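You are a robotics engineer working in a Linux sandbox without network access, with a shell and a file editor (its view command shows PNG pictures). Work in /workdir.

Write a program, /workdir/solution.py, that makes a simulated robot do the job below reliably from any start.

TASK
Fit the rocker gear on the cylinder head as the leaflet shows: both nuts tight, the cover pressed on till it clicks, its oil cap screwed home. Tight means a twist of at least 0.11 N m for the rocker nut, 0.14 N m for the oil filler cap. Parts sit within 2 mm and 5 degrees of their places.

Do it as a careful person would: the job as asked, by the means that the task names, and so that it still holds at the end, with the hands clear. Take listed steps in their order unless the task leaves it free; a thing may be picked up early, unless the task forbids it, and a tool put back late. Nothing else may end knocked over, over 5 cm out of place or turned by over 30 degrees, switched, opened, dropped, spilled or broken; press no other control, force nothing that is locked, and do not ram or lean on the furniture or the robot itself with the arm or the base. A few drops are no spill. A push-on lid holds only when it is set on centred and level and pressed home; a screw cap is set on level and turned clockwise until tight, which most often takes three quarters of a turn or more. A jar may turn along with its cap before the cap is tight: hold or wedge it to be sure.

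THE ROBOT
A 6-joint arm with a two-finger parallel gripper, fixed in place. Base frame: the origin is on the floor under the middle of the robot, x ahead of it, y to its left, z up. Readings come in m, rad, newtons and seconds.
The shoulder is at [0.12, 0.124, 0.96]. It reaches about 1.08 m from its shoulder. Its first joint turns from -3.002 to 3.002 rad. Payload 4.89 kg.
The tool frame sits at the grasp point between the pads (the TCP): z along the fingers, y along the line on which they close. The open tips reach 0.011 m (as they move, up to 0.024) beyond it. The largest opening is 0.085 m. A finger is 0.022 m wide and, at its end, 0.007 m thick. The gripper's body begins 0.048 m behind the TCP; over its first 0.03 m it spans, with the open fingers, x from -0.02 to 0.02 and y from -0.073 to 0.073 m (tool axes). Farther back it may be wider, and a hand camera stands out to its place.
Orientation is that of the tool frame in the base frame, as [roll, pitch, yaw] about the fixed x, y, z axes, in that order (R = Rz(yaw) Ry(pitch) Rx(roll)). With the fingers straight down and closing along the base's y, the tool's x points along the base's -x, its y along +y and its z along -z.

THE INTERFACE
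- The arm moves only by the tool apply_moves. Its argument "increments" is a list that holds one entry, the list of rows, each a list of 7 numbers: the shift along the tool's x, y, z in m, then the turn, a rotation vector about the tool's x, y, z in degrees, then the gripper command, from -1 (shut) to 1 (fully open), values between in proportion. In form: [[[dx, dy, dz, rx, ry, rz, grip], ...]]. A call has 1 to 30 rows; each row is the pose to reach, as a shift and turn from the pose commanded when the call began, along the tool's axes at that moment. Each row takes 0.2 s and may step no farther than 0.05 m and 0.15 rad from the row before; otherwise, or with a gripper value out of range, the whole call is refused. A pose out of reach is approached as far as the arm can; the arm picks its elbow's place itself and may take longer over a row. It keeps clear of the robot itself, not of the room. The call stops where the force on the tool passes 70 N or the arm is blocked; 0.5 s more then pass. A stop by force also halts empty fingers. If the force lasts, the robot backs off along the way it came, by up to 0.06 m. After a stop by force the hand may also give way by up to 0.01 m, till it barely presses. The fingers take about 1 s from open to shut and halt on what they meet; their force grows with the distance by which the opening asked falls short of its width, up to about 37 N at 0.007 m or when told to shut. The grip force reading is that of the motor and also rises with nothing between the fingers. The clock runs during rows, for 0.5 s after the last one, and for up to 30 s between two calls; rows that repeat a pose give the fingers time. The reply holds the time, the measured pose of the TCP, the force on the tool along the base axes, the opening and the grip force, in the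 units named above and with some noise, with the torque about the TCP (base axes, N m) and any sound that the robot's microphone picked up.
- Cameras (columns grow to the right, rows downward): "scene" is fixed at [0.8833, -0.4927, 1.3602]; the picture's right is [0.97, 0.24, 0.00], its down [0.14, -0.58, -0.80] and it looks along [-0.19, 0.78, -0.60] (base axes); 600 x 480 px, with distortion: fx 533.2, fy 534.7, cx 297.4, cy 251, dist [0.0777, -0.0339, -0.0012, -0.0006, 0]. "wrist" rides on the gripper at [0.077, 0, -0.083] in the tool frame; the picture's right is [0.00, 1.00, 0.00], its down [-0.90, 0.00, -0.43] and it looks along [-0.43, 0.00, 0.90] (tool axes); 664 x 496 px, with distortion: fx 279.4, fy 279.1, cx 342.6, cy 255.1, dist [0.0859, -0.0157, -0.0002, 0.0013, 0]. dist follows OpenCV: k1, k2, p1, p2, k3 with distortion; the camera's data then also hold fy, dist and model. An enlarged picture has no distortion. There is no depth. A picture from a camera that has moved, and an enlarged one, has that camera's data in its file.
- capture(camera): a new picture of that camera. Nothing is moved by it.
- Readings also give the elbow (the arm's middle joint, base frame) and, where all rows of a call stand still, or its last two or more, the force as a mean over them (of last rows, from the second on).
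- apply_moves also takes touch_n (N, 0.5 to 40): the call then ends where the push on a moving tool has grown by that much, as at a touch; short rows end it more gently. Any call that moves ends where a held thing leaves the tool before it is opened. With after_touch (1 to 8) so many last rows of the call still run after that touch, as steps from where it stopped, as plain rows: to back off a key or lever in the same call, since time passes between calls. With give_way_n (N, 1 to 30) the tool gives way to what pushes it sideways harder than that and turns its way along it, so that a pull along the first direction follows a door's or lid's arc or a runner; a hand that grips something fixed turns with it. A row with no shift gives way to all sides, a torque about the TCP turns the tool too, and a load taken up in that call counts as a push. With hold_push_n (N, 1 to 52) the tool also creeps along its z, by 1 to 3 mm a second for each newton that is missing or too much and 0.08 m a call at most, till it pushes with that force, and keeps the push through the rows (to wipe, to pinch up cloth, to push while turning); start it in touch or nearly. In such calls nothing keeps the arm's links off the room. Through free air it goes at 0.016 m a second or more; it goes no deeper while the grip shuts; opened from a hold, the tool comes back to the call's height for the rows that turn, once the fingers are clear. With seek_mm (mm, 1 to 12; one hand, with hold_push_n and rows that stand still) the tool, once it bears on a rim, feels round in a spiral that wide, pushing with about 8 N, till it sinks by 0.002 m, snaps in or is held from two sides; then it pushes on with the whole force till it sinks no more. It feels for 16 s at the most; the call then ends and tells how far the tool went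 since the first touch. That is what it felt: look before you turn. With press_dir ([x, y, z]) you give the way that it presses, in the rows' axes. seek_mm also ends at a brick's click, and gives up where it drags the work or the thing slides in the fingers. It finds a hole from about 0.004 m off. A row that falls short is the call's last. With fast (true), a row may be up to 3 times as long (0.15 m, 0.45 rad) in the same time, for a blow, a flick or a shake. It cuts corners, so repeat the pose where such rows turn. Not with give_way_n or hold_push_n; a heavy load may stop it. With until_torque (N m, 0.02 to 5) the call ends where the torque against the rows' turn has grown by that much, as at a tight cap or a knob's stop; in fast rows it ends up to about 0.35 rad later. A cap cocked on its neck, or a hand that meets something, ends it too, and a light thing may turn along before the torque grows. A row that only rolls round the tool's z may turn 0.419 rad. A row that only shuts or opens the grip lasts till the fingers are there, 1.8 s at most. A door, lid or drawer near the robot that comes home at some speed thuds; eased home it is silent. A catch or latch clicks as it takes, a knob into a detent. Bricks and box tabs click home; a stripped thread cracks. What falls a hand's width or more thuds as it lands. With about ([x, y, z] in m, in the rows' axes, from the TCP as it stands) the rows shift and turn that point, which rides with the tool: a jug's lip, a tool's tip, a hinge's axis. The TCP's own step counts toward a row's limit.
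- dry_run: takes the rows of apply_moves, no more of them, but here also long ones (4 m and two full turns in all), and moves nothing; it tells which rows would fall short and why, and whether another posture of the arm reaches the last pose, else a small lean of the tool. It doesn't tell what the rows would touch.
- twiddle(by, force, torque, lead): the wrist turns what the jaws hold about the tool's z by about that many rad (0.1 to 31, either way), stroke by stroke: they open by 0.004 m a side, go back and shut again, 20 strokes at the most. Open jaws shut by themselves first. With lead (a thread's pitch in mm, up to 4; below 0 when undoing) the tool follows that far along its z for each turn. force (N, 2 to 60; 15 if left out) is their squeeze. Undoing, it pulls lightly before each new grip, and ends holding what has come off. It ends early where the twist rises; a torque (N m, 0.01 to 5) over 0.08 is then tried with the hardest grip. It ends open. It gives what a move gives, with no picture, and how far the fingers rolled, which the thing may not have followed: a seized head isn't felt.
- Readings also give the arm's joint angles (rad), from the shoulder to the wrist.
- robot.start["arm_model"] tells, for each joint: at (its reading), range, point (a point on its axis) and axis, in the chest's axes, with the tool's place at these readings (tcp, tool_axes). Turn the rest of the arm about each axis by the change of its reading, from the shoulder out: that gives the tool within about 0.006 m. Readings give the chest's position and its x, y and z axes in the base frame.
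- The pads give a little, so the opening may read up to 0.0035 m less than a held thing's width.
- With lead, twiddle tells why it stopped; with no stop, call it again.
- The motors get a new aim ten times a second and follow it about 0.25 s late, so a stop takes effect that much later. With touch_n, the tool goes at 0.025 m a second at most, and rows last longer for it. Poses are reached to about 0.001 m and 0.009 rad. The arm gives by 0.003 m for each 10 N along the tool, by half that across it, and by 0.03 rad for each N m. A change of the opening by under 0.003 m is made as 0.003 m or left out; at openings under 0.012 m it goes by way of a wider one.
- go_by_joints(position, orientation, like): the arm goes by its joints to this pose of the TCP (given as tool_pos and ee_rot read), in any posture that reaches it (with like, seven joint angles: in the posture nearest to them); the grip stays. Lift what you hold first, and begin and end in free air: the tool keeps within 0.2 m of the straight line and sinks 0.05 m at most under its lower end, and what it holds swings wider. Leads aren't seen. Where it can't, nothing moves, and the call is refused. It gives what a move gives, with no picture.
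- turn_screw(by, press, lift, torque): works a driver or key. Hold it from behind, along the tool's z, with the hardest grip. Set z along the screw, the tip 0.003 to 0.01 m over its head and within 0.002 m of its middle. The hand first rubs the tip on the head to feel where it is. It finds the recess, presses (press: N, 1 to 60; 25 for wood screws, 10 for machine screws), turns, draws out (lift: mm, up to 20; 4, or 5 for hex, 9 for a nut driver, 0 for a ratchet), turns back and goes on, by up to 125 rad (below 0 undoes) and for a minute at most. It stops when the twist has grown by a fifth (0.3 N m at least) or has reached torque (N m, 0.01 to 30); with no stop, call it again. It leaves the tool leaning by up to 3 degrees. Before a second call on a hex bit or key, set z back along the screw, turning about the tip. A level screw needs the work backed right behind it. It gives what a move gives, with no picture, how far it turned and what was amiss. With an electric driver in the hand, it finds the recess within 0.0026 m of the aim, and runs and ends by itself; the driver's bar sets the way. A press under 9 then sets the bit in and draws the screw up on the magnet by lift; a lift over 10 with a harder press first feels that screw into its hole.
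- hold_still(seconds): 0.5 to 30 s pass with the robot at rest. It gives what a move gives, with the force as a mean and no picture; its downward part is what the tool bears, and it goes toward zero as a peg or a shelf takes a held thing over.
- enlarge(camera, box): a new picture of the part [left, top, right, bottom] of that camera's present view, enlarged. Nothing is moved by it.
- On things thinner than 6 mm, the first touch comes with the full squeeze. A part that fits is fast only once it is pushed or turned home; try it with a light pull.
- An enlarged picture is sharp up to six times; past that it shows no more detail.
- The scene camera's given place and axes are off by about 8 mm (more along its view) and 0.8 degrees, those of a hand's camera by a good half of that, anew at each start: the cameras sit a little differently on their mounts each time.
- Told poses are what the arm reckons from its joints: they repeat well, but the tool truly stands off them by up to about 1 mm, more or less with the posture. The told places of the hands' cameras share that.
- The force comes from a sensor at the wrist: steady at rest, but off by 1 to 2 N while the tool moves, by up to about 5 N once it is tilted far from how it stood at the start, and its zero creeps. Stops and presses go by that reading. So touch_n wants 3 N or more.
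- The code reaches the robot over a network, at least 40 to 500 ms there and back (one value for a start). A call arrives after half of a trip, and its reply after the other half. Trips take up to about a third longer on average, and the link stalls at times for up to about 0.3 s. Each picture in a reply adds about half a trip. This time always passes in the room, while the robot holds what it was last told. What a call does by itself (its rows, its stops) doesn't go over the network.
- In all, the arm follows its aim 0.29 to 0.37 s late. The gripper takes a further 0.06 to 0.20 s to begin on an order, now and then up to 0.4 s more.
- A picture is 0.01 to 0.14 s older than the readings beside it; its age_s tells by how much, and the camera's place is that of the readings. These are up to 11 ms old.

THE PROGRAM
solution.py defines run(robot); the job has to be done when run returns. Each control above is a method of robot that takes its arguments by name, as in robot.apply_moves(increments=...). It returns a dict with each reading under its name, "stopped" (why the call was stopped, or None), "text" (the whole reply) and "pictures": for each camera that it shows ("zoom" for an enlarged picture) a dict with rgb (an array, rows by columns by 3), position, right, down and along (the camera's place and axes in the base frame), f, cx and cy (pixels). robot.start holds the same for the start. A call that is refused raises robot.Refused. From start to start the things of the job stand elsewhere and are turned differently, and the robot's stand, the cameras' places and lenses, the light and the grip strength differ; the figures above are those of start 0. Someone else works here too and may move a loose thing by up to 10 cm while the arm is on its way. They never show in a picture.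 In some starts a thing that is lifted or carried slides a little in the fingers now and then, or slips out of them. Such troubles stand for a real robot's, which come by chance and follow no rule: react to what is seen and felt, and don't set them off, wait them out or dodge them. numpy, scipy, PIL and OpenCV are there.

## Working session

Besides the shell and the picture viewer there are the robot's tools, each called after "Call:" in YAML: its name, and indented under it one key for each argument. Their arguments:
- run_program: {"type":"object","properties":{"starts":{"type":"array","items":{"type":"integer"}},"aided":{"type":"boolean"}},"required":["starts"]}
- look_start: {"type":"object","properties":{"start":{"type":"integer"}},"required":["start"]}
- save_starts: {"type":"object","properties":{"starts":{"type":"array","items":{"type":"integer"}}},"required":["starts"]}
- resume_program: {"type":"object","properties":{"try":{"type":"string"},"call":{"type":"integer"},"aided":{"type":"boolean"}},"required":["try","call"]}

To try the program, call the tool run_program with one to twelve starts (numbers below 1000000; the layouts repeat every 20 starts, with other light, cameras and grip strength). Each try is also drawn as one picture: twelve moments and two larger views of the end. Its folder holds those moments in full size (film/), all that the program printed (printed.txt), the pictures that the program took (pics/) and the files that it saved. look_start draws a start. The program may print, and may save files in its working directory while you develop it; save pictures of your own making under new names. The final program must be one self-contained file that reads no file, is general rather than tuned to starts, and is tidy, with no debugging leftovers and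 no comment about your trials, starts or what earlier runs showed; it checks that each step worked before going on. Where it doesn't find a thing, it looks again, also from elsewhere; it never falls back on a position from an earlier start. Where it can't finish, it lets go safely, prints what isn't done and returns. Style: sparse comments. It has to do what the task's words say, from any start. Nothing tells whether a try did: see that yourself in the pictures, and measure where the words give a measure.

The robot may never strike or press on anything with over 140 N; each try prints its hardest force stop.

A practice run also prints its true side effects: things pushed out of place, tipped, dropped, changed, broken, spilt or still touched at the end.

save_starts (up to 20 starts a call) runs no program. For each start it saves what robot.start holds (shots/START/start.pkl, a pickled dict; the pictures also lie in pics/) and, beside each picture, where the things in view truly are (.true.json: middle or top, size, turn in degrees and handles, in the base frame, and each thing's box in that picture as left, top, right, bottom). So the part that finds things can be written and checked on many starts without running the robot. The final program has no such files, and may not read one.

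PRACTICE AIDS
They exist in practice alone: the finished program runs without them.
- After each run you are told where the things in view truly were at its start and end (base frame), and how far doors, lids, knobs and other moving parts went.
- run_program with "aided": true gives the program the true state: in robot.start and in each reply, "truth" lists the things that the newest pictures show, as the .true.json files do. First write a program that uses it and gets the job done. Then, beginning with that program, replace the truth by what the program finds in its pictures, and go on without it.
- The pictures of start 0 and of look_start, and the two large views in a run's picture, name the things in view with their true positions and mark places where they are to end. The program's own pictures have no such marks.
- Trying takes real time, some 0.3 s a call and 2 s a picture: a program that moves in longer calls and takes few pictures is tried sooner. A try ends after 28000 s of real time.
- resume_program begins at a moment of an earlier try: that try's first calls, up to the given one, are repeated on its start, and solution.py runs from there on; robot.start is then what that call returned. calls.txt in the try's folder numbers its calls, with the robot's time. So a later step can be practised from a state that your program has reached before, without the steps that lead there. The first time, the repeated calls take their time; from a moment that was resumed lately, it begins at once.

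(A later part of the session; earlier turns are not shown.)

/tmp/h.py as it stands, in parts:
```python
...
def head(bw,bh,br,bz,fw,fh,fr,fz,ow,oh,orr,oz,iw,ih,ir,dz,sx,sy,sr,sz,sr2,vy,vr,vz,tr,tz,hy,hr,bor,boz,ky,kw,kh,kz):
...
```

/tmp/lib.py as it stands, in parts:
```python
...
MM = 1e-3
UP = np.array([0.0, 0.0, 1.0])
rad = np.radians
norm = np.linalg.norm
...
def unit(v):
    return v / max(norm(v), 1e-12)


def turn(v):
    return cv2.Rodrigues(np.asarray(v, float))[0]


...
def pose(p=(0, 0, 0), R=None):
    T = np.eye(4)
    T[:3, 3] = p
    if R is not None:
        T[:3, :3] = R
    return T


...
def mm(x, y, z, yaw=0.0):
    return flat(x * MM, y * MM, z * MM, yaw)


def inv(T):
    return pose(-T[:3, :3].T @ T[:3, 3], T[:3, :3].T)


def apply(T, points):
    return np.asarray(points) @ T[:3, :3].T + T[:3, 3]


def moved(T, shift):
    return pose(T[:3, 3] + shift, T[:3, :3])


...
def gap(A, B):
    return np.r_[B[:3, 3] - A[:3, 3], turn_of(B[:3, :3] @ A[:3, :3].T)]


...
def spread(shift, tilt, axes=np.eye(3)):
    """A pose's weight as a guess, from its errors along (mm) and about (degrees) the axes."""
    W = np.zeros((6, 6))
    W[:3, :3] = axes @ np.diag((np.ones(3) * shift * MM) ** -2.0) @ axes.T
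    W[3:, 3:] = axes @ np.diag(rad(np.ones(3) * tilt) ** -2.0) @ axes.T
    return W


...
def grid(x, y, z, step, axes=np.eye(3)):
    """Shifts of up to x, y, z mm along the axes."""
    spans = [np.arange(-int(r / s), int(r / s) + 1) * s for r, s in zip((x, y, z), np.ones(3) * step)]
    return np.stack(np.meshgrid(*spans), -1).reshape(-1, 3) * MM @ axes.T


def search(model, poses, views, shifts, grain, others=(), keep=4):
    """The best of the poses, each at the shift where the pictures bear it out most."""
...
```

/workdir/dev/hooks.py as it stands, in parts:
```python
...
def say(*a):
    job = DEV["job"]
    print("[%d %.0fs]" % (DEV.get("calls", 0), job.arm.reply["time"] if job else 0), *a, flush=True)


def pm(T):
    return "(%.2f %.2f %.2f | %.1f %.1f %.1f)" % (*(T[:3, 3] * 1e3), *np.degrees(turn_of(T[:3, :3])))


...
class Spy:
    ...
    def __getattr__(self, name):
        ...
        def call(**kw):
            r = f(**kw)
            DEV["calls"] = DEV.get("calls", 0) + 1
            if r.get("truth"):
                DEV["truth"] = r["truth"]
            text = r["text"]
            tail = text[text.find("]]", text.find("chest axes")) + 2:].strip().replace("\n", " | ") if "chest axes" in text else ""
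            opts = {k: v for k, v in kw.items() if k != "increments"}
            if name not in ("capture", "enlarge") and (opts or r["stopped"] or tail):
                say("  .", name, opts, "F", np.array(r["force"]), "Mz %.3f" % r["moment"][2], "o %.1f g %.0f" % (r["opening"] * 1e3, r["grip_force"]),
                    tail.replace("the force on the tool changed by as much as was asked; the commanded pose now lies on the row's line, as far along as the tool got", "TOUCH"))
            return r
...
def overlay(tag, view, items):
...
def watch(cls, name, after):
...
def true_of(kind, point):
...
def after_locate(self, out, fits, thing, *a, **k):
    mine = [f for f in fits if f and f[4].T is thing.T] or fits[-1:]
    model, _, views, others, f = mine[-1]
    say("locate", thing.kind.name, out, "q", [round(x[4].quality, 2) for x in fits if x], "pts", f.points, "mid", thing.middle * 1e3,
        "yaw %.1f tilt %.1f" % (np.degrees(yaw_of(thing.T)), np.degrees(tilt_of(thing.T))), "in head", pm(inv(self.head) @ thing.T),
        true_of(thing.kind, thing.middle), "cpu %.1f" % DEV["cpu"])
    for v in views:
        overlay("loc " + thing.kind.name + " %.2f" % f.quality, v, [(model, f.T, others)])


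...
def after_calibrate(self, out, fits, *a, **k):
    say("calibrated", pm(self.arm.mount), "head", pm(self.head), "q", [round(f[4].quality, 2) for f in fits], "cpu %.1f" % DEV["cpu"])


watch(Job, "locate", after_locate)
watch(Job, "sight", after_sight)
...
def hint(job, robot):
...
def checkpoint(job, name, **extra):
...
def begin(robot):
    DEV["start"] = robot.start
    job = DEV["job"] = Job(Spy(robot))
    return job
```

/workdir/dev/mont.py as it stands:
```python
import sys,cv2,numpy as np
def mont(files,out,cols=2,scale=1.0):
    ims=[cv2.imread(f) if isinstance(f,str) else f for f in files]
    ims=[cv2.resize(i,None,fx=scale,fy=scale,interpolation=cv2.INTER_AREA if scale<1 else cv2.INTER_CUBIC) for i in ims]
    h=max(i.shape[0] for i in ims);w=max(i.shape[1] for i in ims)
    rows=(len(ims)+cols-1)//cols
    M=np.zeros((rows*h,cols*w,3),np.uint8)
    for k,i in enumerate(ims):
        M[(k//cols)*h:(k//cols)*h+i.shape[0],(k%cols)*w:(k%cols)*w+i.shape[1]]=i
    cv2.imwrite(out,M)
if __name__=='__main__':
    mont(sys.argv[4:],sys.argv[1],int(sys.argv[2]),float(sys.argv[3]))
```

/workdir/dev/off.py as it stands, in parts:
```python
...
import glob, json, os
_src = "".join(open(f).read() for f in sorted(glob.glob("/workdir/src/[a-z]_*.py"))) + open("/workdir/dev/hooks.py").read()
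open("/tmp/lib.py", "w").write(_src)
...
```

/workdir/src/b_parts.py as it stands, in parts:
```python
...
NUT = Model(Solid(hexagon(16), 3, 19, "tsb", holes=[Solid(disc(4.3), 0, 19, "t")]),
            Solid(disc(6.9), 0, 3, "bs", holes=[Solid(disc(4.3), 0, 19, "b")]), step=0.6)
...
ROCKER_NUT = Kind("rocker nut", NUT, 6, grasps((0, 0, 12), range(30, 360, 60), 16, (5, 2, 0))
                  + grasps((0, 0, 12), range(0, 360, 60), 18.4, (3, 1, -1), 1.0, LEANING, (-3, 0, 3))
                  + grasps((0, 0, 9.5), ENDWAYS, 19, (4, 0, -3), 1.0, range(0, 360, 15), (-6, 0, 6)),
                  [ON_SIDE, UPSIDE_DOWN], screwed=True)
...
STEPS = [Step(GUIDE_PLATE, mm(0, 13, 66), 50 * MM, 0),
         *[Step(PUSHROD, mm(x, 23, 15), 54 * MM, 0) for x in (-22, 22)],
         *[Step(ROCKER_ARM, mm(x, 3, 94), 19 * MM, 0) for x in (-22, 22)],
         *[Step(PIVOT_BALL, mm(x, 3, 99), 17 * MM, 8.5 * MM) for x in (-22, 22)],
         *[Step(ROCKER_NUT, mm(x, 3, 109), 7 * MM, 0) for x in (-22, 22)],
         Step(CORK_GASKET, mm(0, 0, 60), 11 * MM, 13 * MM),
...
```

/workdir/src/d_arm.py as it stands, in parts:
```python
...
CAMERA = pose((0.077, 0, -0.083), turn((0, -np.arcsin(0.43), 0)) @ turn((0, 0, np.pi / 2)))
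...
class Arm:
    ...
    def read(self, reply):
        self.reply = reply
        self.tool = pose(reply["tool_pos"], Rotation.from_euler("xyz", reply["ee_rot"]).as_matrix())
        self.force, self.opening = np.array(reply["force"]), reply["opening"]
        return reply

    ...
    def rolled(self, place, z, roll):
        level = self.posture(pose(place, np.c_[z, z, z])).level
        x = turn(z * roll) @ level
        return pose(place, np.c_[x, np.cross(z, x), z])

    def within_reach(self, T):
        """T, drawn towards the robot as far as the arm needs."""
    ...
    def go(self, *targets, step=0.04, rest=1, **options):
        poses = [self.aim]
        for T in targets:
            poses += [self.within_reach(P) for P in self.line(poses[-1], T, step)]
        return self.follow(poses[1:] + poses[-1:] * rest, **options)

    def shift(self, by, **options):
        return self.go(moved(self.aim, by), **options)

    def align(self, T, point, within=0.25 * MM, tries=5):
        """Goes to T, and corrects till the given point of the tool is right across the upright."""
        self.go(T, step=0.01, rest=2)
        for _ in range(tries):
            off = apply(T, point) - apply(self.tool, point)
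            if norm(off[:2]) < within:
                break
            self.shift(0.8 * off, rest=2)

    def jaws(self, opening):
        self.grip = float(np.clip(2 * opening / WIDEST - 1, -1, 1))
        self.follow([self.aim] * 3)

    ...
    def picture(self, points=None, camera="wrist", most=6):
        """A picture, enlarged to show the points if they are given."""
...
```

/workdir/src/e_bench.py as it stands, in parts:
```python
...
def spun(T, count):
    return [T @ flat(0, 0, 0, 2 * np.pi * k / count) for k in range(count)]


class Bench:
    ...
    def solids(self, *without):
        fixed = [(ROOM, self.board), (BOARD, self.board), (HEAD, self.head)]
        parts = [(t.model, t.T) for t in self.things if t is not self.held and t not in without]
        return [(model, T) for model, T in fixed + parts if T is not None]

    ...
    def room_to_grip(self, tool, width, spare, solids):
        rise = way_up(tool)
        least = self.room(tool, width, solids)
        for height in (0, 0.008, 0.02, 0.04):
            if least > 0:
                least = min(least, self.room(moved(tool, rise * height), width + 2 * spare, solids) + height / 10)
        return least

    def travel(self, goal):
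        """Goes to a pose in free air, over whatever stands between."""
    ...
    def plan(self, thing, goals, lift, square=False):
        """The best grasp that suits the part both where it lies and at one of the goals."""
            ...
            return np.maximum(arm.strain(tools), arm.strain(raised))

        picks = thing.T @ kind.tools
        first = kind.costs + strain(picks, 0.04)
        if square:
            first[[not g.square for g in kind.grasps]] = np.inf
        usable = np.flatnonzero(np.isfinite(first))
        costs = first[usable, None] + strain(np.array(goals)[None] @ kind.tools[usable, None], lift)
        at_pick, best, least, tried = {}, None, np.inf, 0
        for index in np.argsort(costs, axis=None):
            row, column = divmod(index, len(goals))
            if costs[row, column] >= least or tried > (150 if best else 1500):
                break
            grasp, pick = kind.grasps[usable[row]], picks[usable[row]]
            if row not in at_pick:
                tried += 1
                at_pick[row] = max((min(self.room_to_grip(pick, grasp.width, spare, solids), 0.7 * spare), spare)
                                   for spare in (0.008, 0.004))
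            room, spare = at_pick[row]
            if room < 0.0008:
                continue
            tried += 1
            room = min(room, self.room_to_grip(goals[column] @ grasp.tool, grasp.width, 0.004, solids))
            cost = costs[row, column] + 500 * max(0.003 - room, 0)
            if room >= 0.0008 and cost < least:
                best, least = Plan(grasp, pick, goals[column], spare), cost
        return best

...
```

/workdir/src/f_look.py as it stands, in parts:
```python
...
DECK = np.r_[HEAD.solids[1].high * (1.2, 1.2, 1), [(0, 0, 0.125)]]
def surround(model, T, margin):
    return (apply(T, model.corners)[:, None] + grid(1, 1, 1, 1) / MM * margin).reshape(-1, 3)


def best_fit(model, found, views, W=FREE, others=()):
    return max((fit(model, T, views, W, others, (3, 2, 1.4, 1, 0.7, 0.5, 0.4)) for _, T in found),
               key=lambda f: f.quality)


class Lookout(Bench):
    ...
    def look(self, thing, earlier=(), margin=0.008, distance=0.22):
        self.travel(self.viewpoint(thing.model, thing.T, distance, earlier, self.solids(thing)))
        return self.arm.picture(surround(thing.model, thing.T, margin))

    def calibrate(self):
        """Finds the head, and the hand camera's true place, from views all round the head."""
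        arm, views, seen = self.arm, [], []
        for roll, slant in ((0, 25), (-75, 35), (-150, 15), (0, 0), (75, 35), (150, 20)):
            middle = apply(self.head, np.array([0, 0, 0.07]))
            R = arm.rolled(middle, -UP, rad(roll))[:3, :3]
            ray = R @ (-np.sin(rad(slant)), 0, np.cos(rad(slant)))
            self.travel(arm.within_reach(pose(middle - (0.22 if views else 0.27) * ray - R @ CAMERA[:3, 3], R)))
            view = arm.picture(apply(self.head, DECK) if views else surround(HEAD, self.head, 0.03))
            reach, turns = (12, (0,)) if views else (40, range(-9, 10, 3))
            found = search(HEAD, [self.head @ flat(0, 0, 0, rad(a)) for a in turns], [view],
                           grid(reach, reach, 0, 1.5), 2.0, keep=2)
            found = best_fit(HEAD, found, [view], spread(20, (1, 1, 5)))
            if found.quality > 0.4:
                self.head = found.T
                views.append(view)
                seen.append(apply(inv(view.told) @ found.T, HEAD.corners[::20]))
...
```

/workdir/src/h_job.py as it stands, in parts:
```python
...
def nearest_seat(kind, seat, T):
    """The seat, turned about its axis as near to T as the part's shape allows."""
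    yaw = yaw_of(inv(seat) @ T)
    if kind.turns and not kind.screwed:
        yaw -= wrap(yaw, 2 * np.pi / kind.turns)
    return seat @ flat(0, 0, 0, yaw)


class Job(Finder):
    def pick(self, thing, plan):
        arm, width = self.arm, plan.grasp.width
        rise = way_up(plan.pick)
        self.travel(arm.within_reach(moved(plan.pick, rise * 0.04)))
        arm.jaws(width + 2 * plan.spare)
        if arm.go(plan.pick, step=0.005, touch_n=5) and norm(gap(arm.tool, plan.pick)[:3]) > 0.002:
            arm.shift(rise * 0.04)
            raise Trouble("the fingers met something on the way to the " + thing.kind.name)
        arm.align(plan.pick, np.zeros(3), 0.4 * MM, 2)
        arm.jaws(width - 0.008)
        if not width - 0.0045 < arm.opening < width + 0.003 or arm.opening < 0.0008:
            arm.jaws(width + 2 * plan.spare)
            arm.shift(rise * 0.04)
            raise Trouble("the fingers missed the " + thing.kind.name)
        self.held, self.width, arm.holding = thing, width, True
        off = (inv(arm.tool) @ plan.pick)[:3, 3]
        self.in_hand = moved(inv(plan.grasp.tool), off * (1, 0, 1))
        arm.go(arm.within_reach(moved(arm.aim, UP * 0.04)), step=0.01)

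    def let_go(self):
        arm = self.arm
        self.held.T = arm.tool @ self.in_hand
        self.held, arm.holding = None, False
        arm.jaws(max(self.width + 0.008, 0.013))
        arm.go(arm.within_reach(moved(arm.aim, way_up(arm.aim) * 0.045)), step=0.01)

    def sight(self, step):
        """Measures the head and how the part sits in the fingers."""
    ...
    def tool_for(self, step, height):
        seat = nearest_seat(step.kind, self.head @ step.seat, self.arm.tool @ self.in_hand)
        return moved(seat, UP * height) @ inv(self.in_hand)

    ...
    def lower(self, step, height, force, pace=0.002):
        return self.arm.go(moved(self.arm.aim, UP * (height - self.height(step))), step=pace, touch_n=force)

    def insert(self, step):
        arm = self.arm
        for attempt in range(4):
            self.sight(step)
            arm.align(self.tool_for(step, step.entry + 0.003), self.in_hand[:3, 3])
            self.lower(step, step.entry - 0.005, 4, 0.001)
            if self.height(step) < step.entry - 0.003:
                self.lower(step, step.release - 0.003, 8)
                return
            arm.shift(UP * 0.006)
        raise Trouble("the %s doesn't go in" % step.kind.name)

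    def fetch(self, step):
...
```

```bash
cd /workdir; sed -i 's/np.float64//g' runs/007_start0/printed.txt; cut -c1-260 runs/007_start0/printed.txt | head -70; python3 dev/mont.py /tmp/a.png 4 0.75 runs/007_start0/ov*sight*.jpg;  python3 dev/mont.py /tmp/b.png 4 0.75 runs/007_start0/ov*seat*.jpg
```

```text
[12 25s] calibrated (3.14 1.41 7.24 | 0.1 -0.0 0.0) head (707.03 310.48 729.13 | -0.1 -0.1 -45.0) q [(0.77), (0.77), (0.83), (0.77), (0.84), (0.81), (0.85)] cpu 2.1
[12 25s] CHECKPOINT 0
[16 36s] locate guide plate True q [(0.81), (0.81), (0.3), (0.2), (0.16), (0.67)] pts 1107 mid [505.63 342.42 748.91] yaw 135.1 tilt 0.4 in head (-164.87 -120.00 10.43 | 0.2 -0.5 -179.9) true-est [0.37 0.58 2.09] yaw -45.0 tilt 0 z [0.742, 0.761] cpu 1.1
[16 36s] plan (0.00 -11.33 31.86 | -122.0 -122.0 -10.7) w 3.8 spare 8 lean 10/10 roll -0.33/-0.47 stretch 0.621 cpu 1.2
[19 43s]   . apply_moves {'touch_n': 5} F [0.2 0.  0.5] Mz 0.020 o 20.1 g 0 
[25 55s] sight PLATE q 0.88 n 428 moved [-0.6  -0.44 -0.03  0.35 -0.49 -0.17]
[25 55s] sight HEAD q 0.86 n 271 moved [-0.15 -0.1   0.03 -0.   -0.02  0.01]
[25 55s]   in hand (6.59 0.11 33.84 | 121.6 122.0 11.4) true-est [0.59 0.4  2.87] yaw -45.0 tilt 0 z [0.856, 0.876]
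[32 63s]   . apply_moves {'touch_n': 4} F [0.6 0.1 0.1] Mz 0.020 o 4.0 g 33 
[32 66s] lower to 45.0 -> 45.44 False xy off [-0.01 -0.77]
[33 66s]   . apply_moves {'touch_n': 8} F [-0.6  0.1  6.8] Mz 0.010 o 4.0 g 33 
[33 71s] lower to -3.0 -> 0.16 False xy off [ 0.26 -0.31]
[39 84s] seated (0.39 13.40 66.07 | -0.1 -0.0 179.9) 0.7871321673466941 true-est [0.44 0.29 2.28] yaw -45.0 tilt 0 z [0.798, 0.817]
[39 84s] CHECKPOINT 1
[43 94s] locate pushrod True q [(0.94), (0.93), (0.13), (0.12), (0.03), (0.95)] pts 320 mid [449.06 398.74 769.36] yaw -7.6 tilt 0.1 in head (-244.65 -119.99 0.55 | -0.0 0.0 37.5) true-est [-0.06  1.26  2.64] yaw -45.0 tilt 0 z [0.732, 0.812] cpu 2.3
[43 94s] plan (0.00 0.00 92.22 | 68.9 -166.3 -0.0) w 7.0 spare 8 lean 0/0 roll -0.10/-0.48 stretch 0.554 cpu 4.1
[46 103s]   . apply_moves {'touch_n': 5} F [-0.7  0.5  0.7] Mz 0.020 o 22.9 g 0 
[52 116s] sight ROD q 0.91 n 156 moved [-0.09  0.32 -0.05  0.47 -0.28  0.06]
[52 116s] sight HEAD q 0.72 n 312 moved [0.09 0.27 0.03 0.02 0.   0.01]
[52 116s]   in hand (-0.08 0.29 91.98 | -68.6 165.9 -0.5) true-est [0.04 0.43 2.78] yaw -37.0 tilt 0 z [0.809, 0.889]
[59 124s]   . apply_moves {'touch_n': 4} F [ 0.2 -0.1  0.2] Mz 0.000 o 6.8 g 36 
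[59 126s] lower to 49.0 -> 48.88 False xy off [ 0.44 -0.61]
[60 126s]   . apply_moves {'touch_n': 8} F [-0.9  0.2  4.8] Mz 0.030 o 6.8 g 36 
[60 133s] lower to -3.0 -> -0.62 False xy off [-0.06 -0.72]
[66 148s] seated (-21.99 21.89 13.94 | -0.0 0.3 45.3) 0.8483856868781697 true-est [-0.05  0.28  2.93] yaw -35.0 tilt 0 z [0.746, 0.826]
[66 148s] CHECKPOINT 2
[70 157s] locate pushrod True q [(0.92), (0.92), (0.18), (0.13), (0.17), (0.94)] pts 318 mid [409.97 437.71 769.13] yaw -3.5 tilt 0.2 in head (-299.79 -120.46 0.33 | -0.2 0.1 41.5) true-est [0.03 0.29 2.87] yaw -45.0 tilt 0 z [0.732, 0.812] cpu 1.9
[70 157s] plan (0.00 0.00 92.22 | 68.9 -166.3 -0.0) w 7.0 spare 8 lean 0/0 roll -0.07/-0.53 stretch 0.560 cpu 4.1
[73 165s]   . apply_moves {'touch_n': 5} F [0.1 0.6 0.9] Mz 0.010 o 22.9 g 0 
[79 178s] sight ROD q 0.92 n 154 moved [ 0.14  0.32 -0.07  0.27 -0.24  0.09]
[79 178s] sight HEAD q 0.69 n 273 moved [-0.2  -0.08  0.01  0.01 -0.01  0.  ]
[79 178s]   in hand (-0.24 0.13 92.25 | -68.6 166.1 -0.2) true-est [0.03 0.49 2.95] yaw -41.0 tilt 0 z [0.809, 0.889]
[86 186s]   . apply_moves {'touch_n': 4} F [-0.4  0.5  0.7] Mz 0.010 o 6.8 g 36 
[86 189s] lower to 49.0 -> 49.33 False xy off [0.51 0.2 ]
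[87 189s]   . apply_moves {'touch_n': 8} F [-0.9  0.1  5.3] Mz 0.010 o 6.8 g 36 
[87 195s] lower to -3.0 -> -1.47 False xy off [-0.07 -0.28]
[93 210s] seated (22.42 22.94 13.76 | 0.1 -0.1 44.4) 0.8867454589511696 true-est [0.27 1.02 3.02] yaw -41.0 tilt 0 z [0.746, 0.826]
[93 210s] CHECKPOINT 3
[97 218s] locate rocker arm True q [(0.8), (0.53), (0.44), (0.43), (0.33), (0.82)] pts 1248 mid [780.78 394.16 737.13] yaw 52.8 tilt 1.2 in head (-8.71 111.02 -0.28 | -1.2 0.5 97.8) true-est [0.22 0.84 2.87] yaw 53.0 tilt 0 z [0.732, 0.748] cpu 1.4
[97 218s] plan (0.00 0.00 32.06 | 127.3 -127.3 -0.0) w 20.0 spare 8 lean 1/0 roll -2.15/-0.49 stretch 0.875 cpu 0.6
[100 226s]   . apply_moves {'touch_n': 5} F [-0.2  0.3  1.1] Mz 0.020 o 36.0 g 0 
[108 242s] sight ARM q 0.81 n 611 moved [ 0.31  0.14  0.16  0.24 -0.58  0.12]
[108 242s] sight HEAD q 0.79 n 397 moved [ 0.29 -0.12  0.08 -0.   -0.   -0.01]
[108 242s]   in hand (0.71 -0.12 31.99 | -126.7 127.0 -0.4) true-est [0.71 0.57 3.27] yaw -45.0 tilt 1 z [0.853, 0.87]
[112 246s]   . apply_moves {'touch_n': 4} F [-0.3  0.9  0.4] Mz 0.000 o 20.5 g 37 
[112 249s] lower to 14.0 -> 13.48 False xy off [ 0.34 -0.  ]
[113 249s]   . apply_moves {'touch_n': 8} F [0.7 0.7 1.1] Mz 0.020 o 20.5 g 37 
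[113 252s] lower to -3.0 -> -2.72 False xy off [0.31 0.28]
[119 263s] seated (-21.48 3.41 91.39 | -0.2 0.4 0.2) 0.7525725531347047 true-est [0.17 0.24 3.12] yaw -45.0 tilt 0 z [0.823, 0.84]
[119 263s] CHECKPOINT 4
[123 274s] locate rocker arm True q [(0.8), (0.5), (0.69), (0.52), (0.49), (0.79)] pts 1261 mid [874.93 -51.76 732.38] yaw 9.5 tilt 16.7 in head (371.05 -135.45 -4.93 | 11.8 12.8 54.2) true-est [0.07 0.76 3.62] yaw 10.0 tilt 17 z [0.72, 0.752] cpu 1.9
[123 274s] plan (0.00 0.00 34.06 | 127.3 -127.3 -0.0) w 20.0 spare 8 lean 17/0 roll -2.05/-0.55 stretch 0.923 cpu 0.5
[126 281s]   . apply_moves {'touch_n': 5} F [-0.1  1.4  0.8] Mz 0.020 o 36.0 g 0 
[134 298s] sight ARM q 0.78 n 672 moved [ 0.46  0.29  0.06  0.52 -2.55 -0.26]
[134 298s] sight HEAD q 0.74 n 263 moved [-0.24  0.25 -0.09 -0.    0.01  0.01]
[134 298s]   in hand (-0.89 -0.12 33.68 | -125.8 125.2 -0.8) true-est [1.14 0.87 2.51] yaw -45.0 tilt 1 z [0.853, 0.87]
[140 305s]   . apply_moves {'touch_n': 4} F [0.3 0.5 0.1] Mz 0.010 o 20.5 g 36 stopped in row 8: TOUCH
[140 307s] lower to 14.0 -> 18.10 True xy off [-0.49 -0.05]
[142 308s] sight ARM q 0.78 n 681 moved [ 0.04  0.02 -0.05  0.04 -0.41  0.07]
[142 308s] sight HEAD q 0.79 n 269 moved [-0.03 -0.15 -0.03  0.   -0.   -0.01]
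[142 308s]   in hand (-0.94 -0.14 33.72 | -125.4 124.9 -0.9) true-est [1.63 0.72 2.59] yaw -45.0 tilt 2 z [0.849, 0.868]
[149 316s]   . apply_moves {'touch_n': 4} F [-0.2  0.4  0.1] Mz 0.030 o 20.5 g 36 
[149 318s] lower to 14.0 -> 14.39 False xy off [-0.5   0.19]
[150 318s]   . apply_moves {'touch_n': 8} F [-0.2 -0.4  3. ] Mz 0.020 o 20.5 g 37 
[150 321s] lower to -3.0 -> -1.91 False xy off [-0.17  0.06]
[156 332s] seated (22.14 3.56 91.44 | -1.6 0.9 0.1) 0.7645505999780087 true-est [0.29 0.79 3.07] yaw -45.0 tilt 0 z [0.823, 0.84]
[156 332s] CHECKPOINT 5
[160 340s] locate pivot ball True q [(0.96), (0.95), (0.93)] pts 352 mid [788.34 179.99 742.04] yaw 0.4 tilt 0.8 in head (150.06 -34.54 7.63 | 0.5 -0.7 45.4) true-est [-0.34  0.01  2.96] yaw -45.0 tilt 0 z [0.74, 0.75] cpu 0.7
[160 340s] plan (0.00 0.00 28.71 | 0.0 180.0 0.0) w 15.0 spare 8 lean 1/0 roll 0.06/0.03 stretch 0.778 cpu 7.9
[163 352s]   . apply_moves {'touch_n': 5} F [-1.   0.4  0.4] Mz 0.010 o 31.3 g 0 
```

View /tmp/a.png

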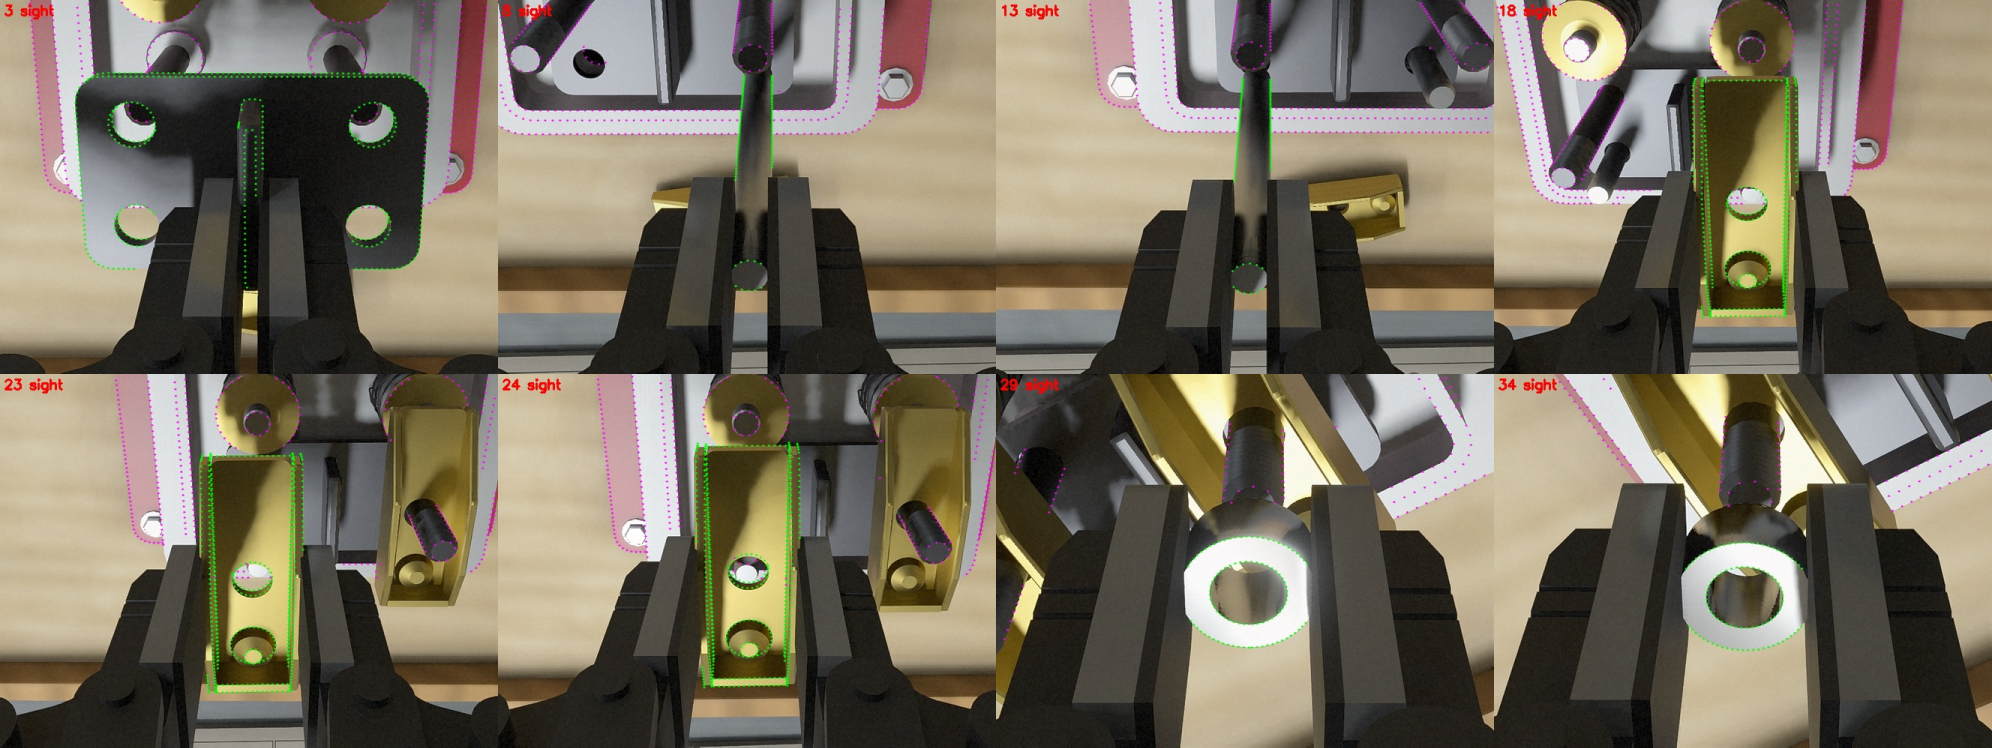

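View /tmp/b.png

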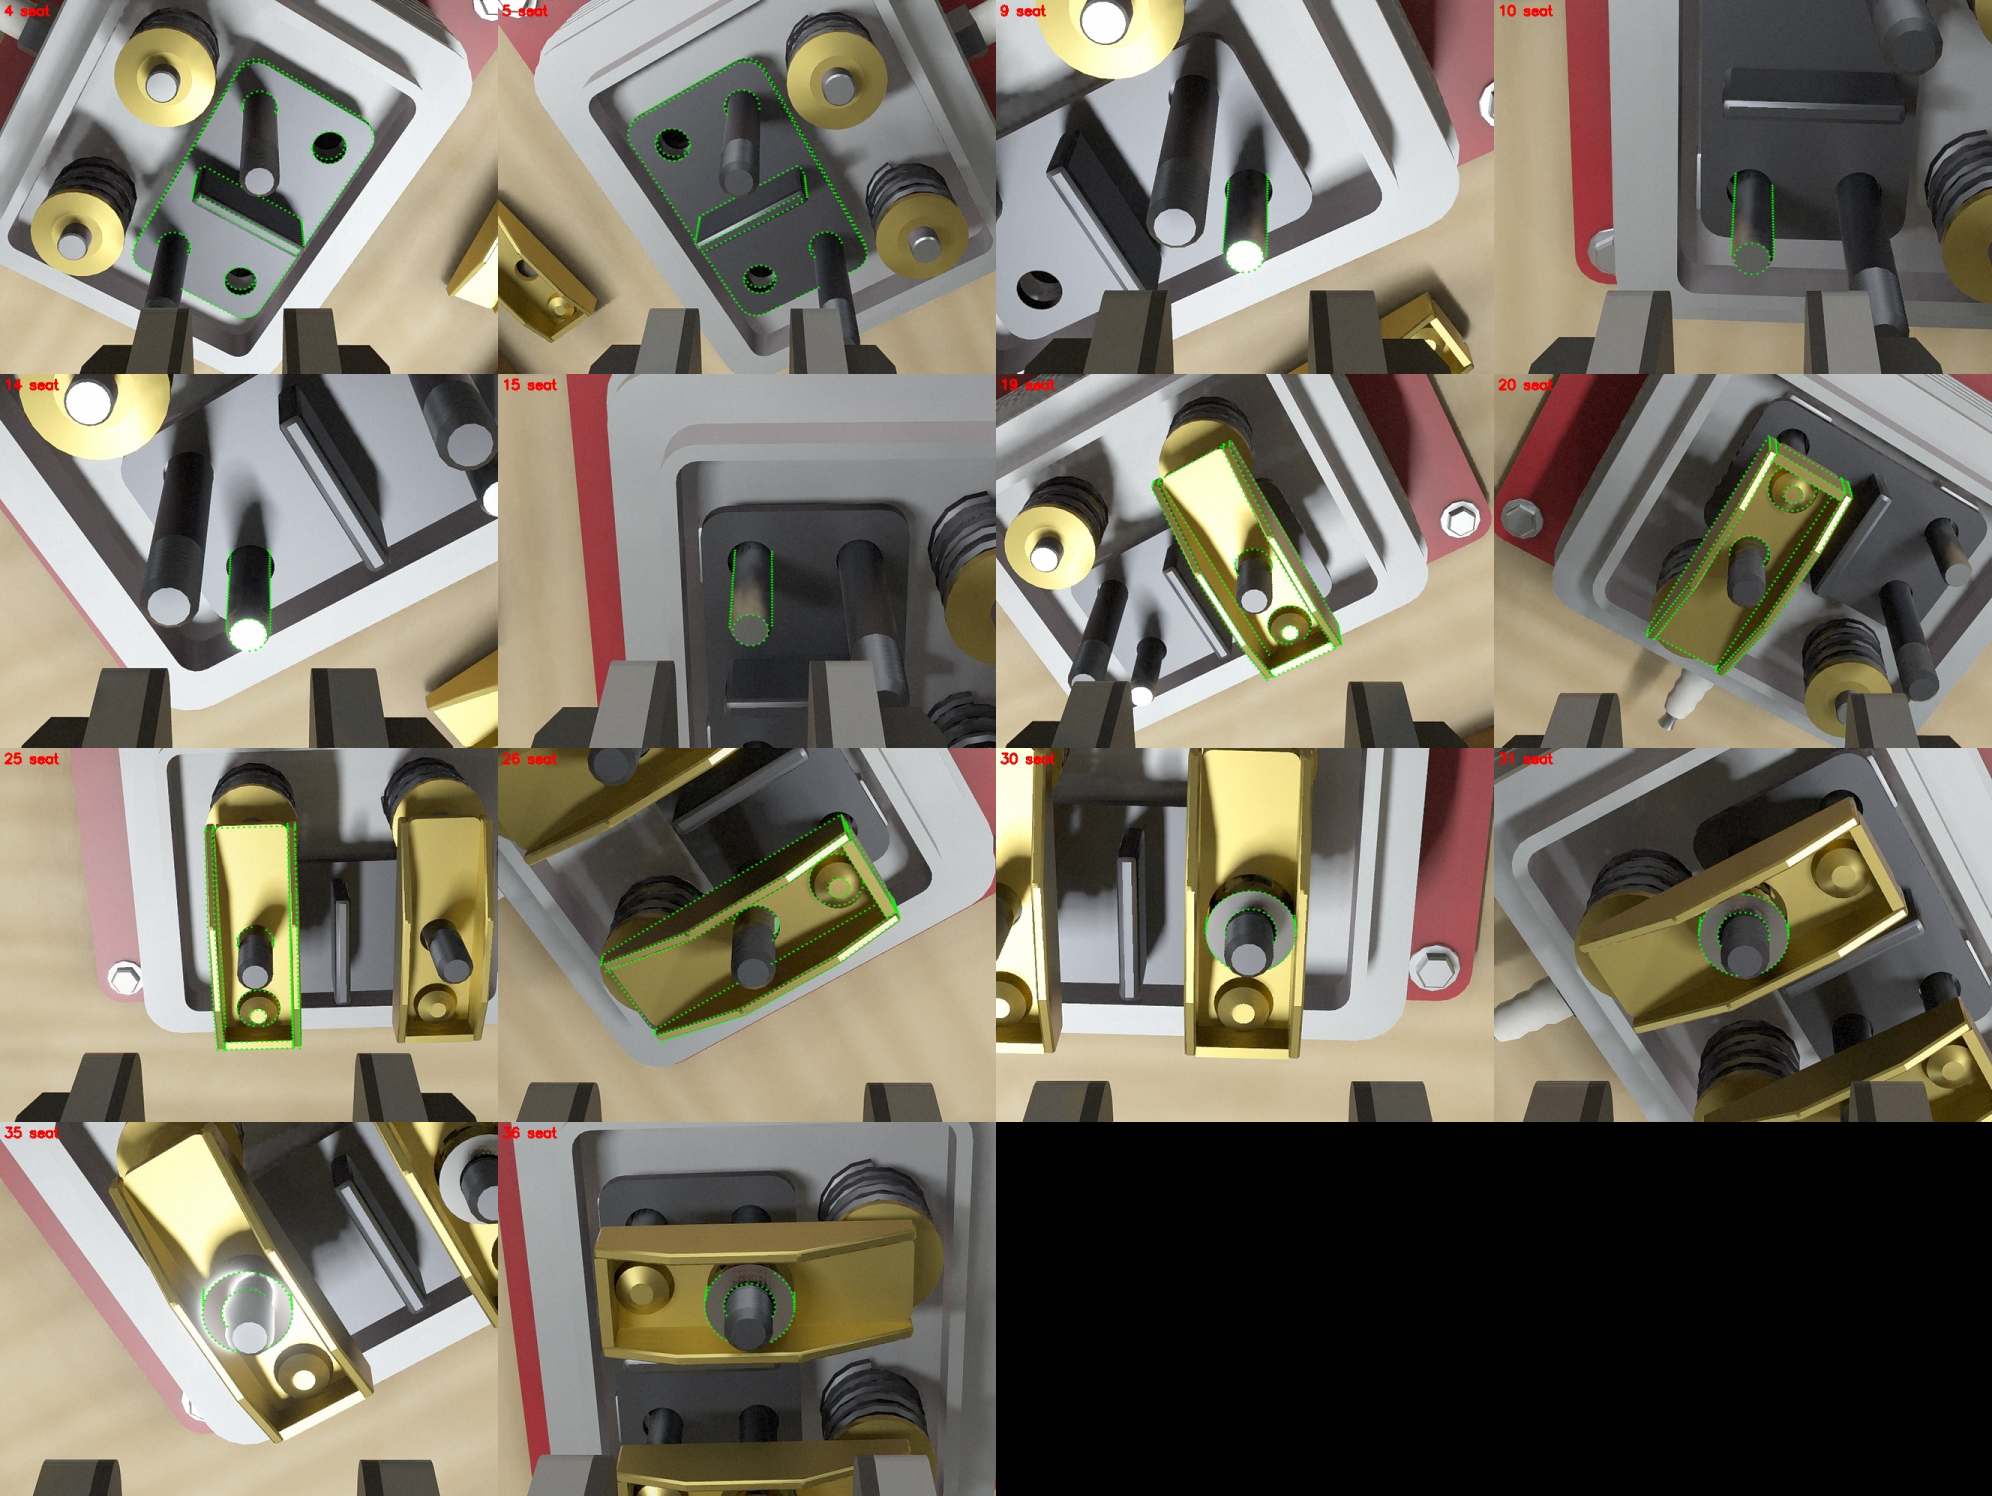

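```bash
cd /workdir; python3 - <<'E'
s=open('src/b_parts.py').read()
s=s.replace("mm(x, 23, 15), 54 * MM","mm(x, 23, 14), 55 * MM").replace("mm(x, 3, 94), 19 * MM","mm(x, 3, 91.2), 22 * MM")
s=s.replace("mm(x, 3, 99), 17 * MM, 8.5 * MM","mm(x, 3, 96.2), 19.8 * MM, 10 * MM").replace("mm(x, 3, 109), 7 * MM","mm(x, 3, 106.2), 9.8 * MM")
open('src/b_parts.py','w').write(s)
s=open('src/f_look.py').read()
a=s.index("        for roll, slant in ((0, 25)"); b=s.index("            view = arm.picture(apply(self.head, DECK)")
s=s[:a]+'''        outward = unit((self.head[:3, 3] - arm.base) * (1, 1, 0))
        for roll, lean, heading in ((0, 0, 0), (-75, 25, -90), (-150, 25, 0), (-75, 25, 90),
                                    (0, 20, 0), (75, 25, -90), (150, 0, 0), (75, 25, 90)):
            along = turn(UP * rad(heading)) @ outward * np.sin(rad(lean)) - UP * np.cos(rad(lean))
            middle = apply(self.head, np.array([0, 0, 0.07]))
            R = arm.rolled(middle, along, rad(roll))[:3, :3]
            ray = R @ CAMERA[:3, 2]
            tool = arm.within_reach(pose(middle - (0.22 if views else 0.27) * ray - R @ CAMERA[:3, 3], R))
            if self.room(tool, arm.opening, self.solids()) < 0.015:
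                continue
            self.travel(tool)
'''+s[b:]
open('src/f_look.py','w').write(s)

s=open('src/e_bench.py').read()
s=s.replace('''        at_pick, best, least, tried = {}, None, np.inf, 0
''','''        at_pick, at_goal, best, least = {}, {}, None, np.inf
''').replace("or tried > (150 if best else 1500)","or len(at_pick) + len(at_goal) > (60 if best else 1200)")
s=s.replace('''                tried += 1
                at_pick''','''                at_pick''').replace('''            tried += 1
            room = min(room, self.room_to_grip(goals[column] @ grasp.tool, grasp.width, 0.004, solids))
''','''            put = goals[column] @ grasp.tool
            key = tuple(np.round(put[:3].ravel(), 3))
            if key not in at_goal:
                at_goal[key] = self.room_to_grip(put, grasp.width, 0.004, solids)
            room = min(room, at_goal[key])
''').replace("500 * max(0.003 - room, 0)","600 * max(0.0025 - room, 0)")
open('src/e_bench.py','w').write(s)

s=open('src/d_arm.py').read()
a=s.index("    def align("); b=s.index("    def jaws(")
s=s[:a]+'''    def close_in(self, T, point, way, strides=(4, 2.7, 1.3, 0), **options):
        """Comes to T along way in short strides, correcting a point of the tool after each."""
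        for stride in strides:
            target = moved(T, way * stride * MM)
            if self.go(target, step=0.005, rest=2, **options):
                return True
            self.aim = moved(self.aim, 0.4 * (apply(self.tool, point) - apply(self.aim, point)))
        return False

'''+s[b:]
open('src/d_arm.py','w').write(s)

s=open('src/h_job.py').read()
a=s.index("        if arm.go(plan.pick, step=0.005"); b=s.index("            arm.shift(rise * 0.04)")
s=s[:a]+"        if arm.close_in(plan.pick, np.zeros(3), rise, (3, 0), touch_n=5) and norm(gap(arm.tool, plan.pick)[:3]) > 0.002:\n"+s[b:]
s=s.replace("        arm.align(plan.pick, np.zeros(3), 0.4 * MM, 2)\n","")
s=s.replace("arm.align(self.tool_for(step, step.entry + 0.003), self.in_hand[:3, 3])","arm.close_in(self.tool_for(step, step.entry + 0.001), self.in_hand[:3, 3], UP, touch_n=4)")
open('src/h_job.py','w').write(s)

s=open('dev/hooks.py').read()
s=s.replace("round(x[4].quality, 2)","round(float(x[4].quality), 2)").replace("round(f[4].quality, 2)","round(float(f[4].quality), 2)")
s=s.replace('''if name not in ("capture", "enlarge") and (opts or r["stopped"] or tail):''','''if name not in ("capture", "enlarge") and (set(opts) - {"touch_n"} or r["stopped"] or tail):''')
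s=s.replace('''watch(Job, "locate"''','''watch(Arm, "close_in", lambda self, out, fits, T, p, *a, **k: say("close_in", out, "off", (apply(self.tool, p) - apply(T, p)) * 1e3))
watch(Job, "locate"''')
open('dev/hooks.py','w').write(s)
E
cat > dev/t1.py <<'E'


def seated(job, thing, step):
    thing.fitted = True
    thing.T = nearest_seat(step.kind, job.head @ step.seat, thing.T)
    others = job.solids(thing)[2:]
    views = [job.look(thing)]
    views.append(job.look(thing, views))
    poses = spun(thing.T, 72)[:12] if step.kind is ROCKER_NUT else [thing.T]
    f = best_fit(thing.model, search(thing.model, poses, views, grid(2, 2, 12, 1), 0.8, others, 2), views, spread(2, 4), others)
    thing.T = f.T
    say("seated", pm(inv(job.head) @ f.T), f.quality, true_of(thing.kind, apply(f.T, thing.model.middle)))
    for v in views:
        overlay("seat", v, [(thing.model, f.T, others)])


def run(robot):
    job = begin(robot)
    arm = job.arm
    hint(job, robot)
    job.calibrate()
    for k, step in enumerate(STEPS[:7]):
        checkpoint(job, k, k=k)
        thing = job.fetch(step)
        job.insert(step)
        job.let_go()
        seated(job, thing, step)
    checkpoint(job, 7, k=7)
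    step = STEPS[7]
    thing = job.fetch(step)
    job.sight(step)
    arm.close_in(job.tool_for(step, step.entry + 0.001), job.in_hand[:3, 3], UP, touch_n=4)
    job.lower(step, 0, 4, 0.001)
    checkpoint(job, "nut", k=7)
    for i in range(3):
        z = arm.tool[2, 3]
        r = arm.call("twiddle", by=12, force=20, torque=0.18, lead=1.25)
        say("twiddle dz", (arm.tool[2, 3] - z) * 1e3, true_of(thing.kind, thing.middle), r["text"])
        overlay("tw", arm.picture(surround(NUT, job.head @ step.seat, 0.02)), [])
        say(true_of(thing.kind, thing.middle))
E
dev/build.sh dev/hooks.py dev/t1.py
```

```text
1370 solution.py
```

Call:
run_program:
  starts: [0]
  aided: true

```text
start 0: the program ran to its end; ended at 582 s after 215 calls; force stops 0; side effects: none; picture: runs/008_start0/film.png
truly, at the start (base frame, m): small cylinder head middle [0.701, 0.305, 0.79], turned -45.0 degrees; pushrod guide plate middle [0.506, 0.343, 0.751], turned -45.0 degrees; pushrod middle [0.41, 0.438, 0.772], turned -45.0 degrees; rocker arm middle [0.875, -0.051, 0.736], turned 10.0 degrees; rocker pivot ball middle [0.788, 0.18, 0.745], turned -45.0 degrees; pushrod middle [0.449, 0.4, 0.772], turned -45.0 degrees; rocker arm middle [0.781, 0.395, 0.74], turned 53.0 degrees; rocker pivot ball middle [0.831, 0.138, 0.745], turned -45.0 degrees; cork cover gasket middle [0.569, 0.491, 0.743], turned -45.0 degrees; rocker nut middle [0.833, 0.182, 0.741], turned 59.0 degrees; rocker nut middle [0.957, 0.238, 0.741], turned 14.0 degrees; rocker cover middle [0.965, 0.108, 0.774], turned 27.0 degrees; oil filler cap middle [0.614, 0.2, 0.74], turned -159.0 degrees
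truly, at the end (base frame, m): small cylinder head middle [0.701, 0.305, 0.79], turned -45.0 degrees; pushrod guide plate middle [0.717, 0.32, 0.807], turned -45.0 degrees; pushrod middle [0.74, 0.312, 0.786], turned -43.0 degrees; rocker arm middle [0.723, 0.296, 0.832], turned -44.0 degrees; rocker pivot ball middle [0.694, 0.329, 0.833], turned -28.0 degrees; pushrod middle [0.708, 0.342, 0.786], turned -34.0 degrees; rocker arm middle [0.693, 0.327, 0.832], turned -45.0 degrees; rocker pivot ball middle [0.724, 0.298, 0.833], turned -28.0 degrees; cork cover gasket middle [0.569, 0.491, 0.743], turned -45.0 degrees; rocker nut middle [0.694, 0.329, 0.848], turned 173.0 degrees; rocker nut middle [0.957, 0.238, 0.741], turned 14.0 degrees; rocker cover middle [0.965, 0.108, 0.774], turned 27.0 degrees; oil filler cap middle [0.614, 0.2, 0.74], turned -159.0 degrees; cylinder head board middle [0.697, 0.301, 0.741], turned -45.0 degrees; cylinder head leaflet middle [0.889, 0.544, 0.853], turned -44.0 degrees
off [ 0.17 -0.54 -0.56]
[209 438s]   . apply_moves {'touch_n': 4} F [-1.   0.8  0.2] Mz 0.010 o 16.1 g 28 stopped in row 4: TOUCH
[209 439s] lower to 0.0 -> 8.04 True xy off [-0.2   0.02]
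[209 439s] CHECKPOINT nut
[210 439s]   . twiddle {'by': 12, 'force': 20, 'torque': 0.18, 'lead': 1.25} F [-0.5  0.7  0.3] Mz 0.010 o 25.1 g 0 fingers rolled: 12.008 | strokes: 5
[210 481s] twiddle dz -2.0999999999999908 true-est [124.17  56.02  -0.58] yaw 14.0 tilt 0 z [0.732, 0.751] time: 481.1
tool_pos: [0.6933, 0.3284, 0.8782]
ee_rot: [-3.136, 0.005, 0.827]
force: [-0.5, 0.7, 0.3]
mean force: [-0.37, 0.76, 0.08]
moment: [-0.11, -0.07, 0.01]
opening: 0.0251
grip_force: 0.0
joint angles: [0.288, 0.641, 0.0, 1.407, 2.039, 1.569, 2.604]
elbow: [0.3019, 0.0788, 1.3009]
chest position: [0.0001, -0.0, 0.9598]
chest axes: [[1.0, 0.0, 0.0], [0.0, 1.0, 0.0], [0.0, 0.0, 1.0]]
fingers rolled: 12.008
strokes: 5
[211 481s] true-est [124.17  56.02  -0.58] yaw 14.0 tilt 0 z [0.732, 0.751]
[212 481s]   . twiddle {'by': 12, 'force': 20, 'torque': 0.18, 'lead': 1.25} F [-0.9  0.8 -0.4] Mz -0.010 o 25.1 g 0 fingers rolled: 12.008 | strokes: 5
[212 532s] twiddle dz -2.0000000000000018 true-est [124.17  56.02  -0.58] yaw 14.0 tilt 0 z [0.732, 0.751] time: 532.0
tool_pos: [0.6938, 0.3287, 0.8762]
ee_rot: [-3.133, -0.005, 1.396]
force: [-0.9, 0.8, -0.4]
mean force: [-0.85, 0.68, -0.15]
moment: [-0.13, -0.13, -0.01]
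opening: 0.0251
grip_force: 0.1
joint angles: [0.286, 0.642, 0.0, 1.41, 2.047, 1.562, 2.032]
elbow: [0.302, 0.079, 1.3]
chest position: [0.0001, -0.0, 0.9598]
chest axes: [[1.0, 0.0, 0.0], [0.0, 1.0, 0.0], [0.0, 0.0, 1.0]]
fingers rolled: 12.008
strokes: 5
[213 532s] true-est [124.17  56.02  -0.58] yaw 14.0 tilt 0 z [0.732, 0.751]
[214 532s]   . twiddle {'by': 12, 'force': 20, 'torque': 0.18, 'lead': 1.25} F [-0.7  0.4 -0.3] Mz -0.020 o 25.1 g 0 fingers rolled: 12.008 | strokes: 5
[214 582s] twiddle dz -2.2999999999999687 true-est [124.17  56.02  -0.58] yaw 14.0 tilt 0 z [0.732, 0.751] time: 581.9
tool_pos: [0.6939, 0.3282, 0.8739]
ee_rot: [-3.136, -0.016, 1.965]
force: [-0.7, 0.4, -0.3]
mean force: [-0.73, 0.47, -0.27]
moment: [-0.07, -0.06, -0.02]
opening: 0.0251
grip_force: 0.0
joint angles: [0.284, 0.644, 0.0, 1.412, 2.051, 1.557, 1.459]
elbow: [0.3032, 0.078, 1.3001]
chest position: [0.0001, -0.0, 0.9598]
chest axes: [[1.0, 0.0, 0.0], [0.0, 1.0, 0.0], [0.0, 0.0, 1.0]]
fingers rolled: 12.008
strokes: 5
[215 582s] true-est [124.17  56.02  -0.58] yaw 14.0 tilt 0 z [0.732, 0.751]
```

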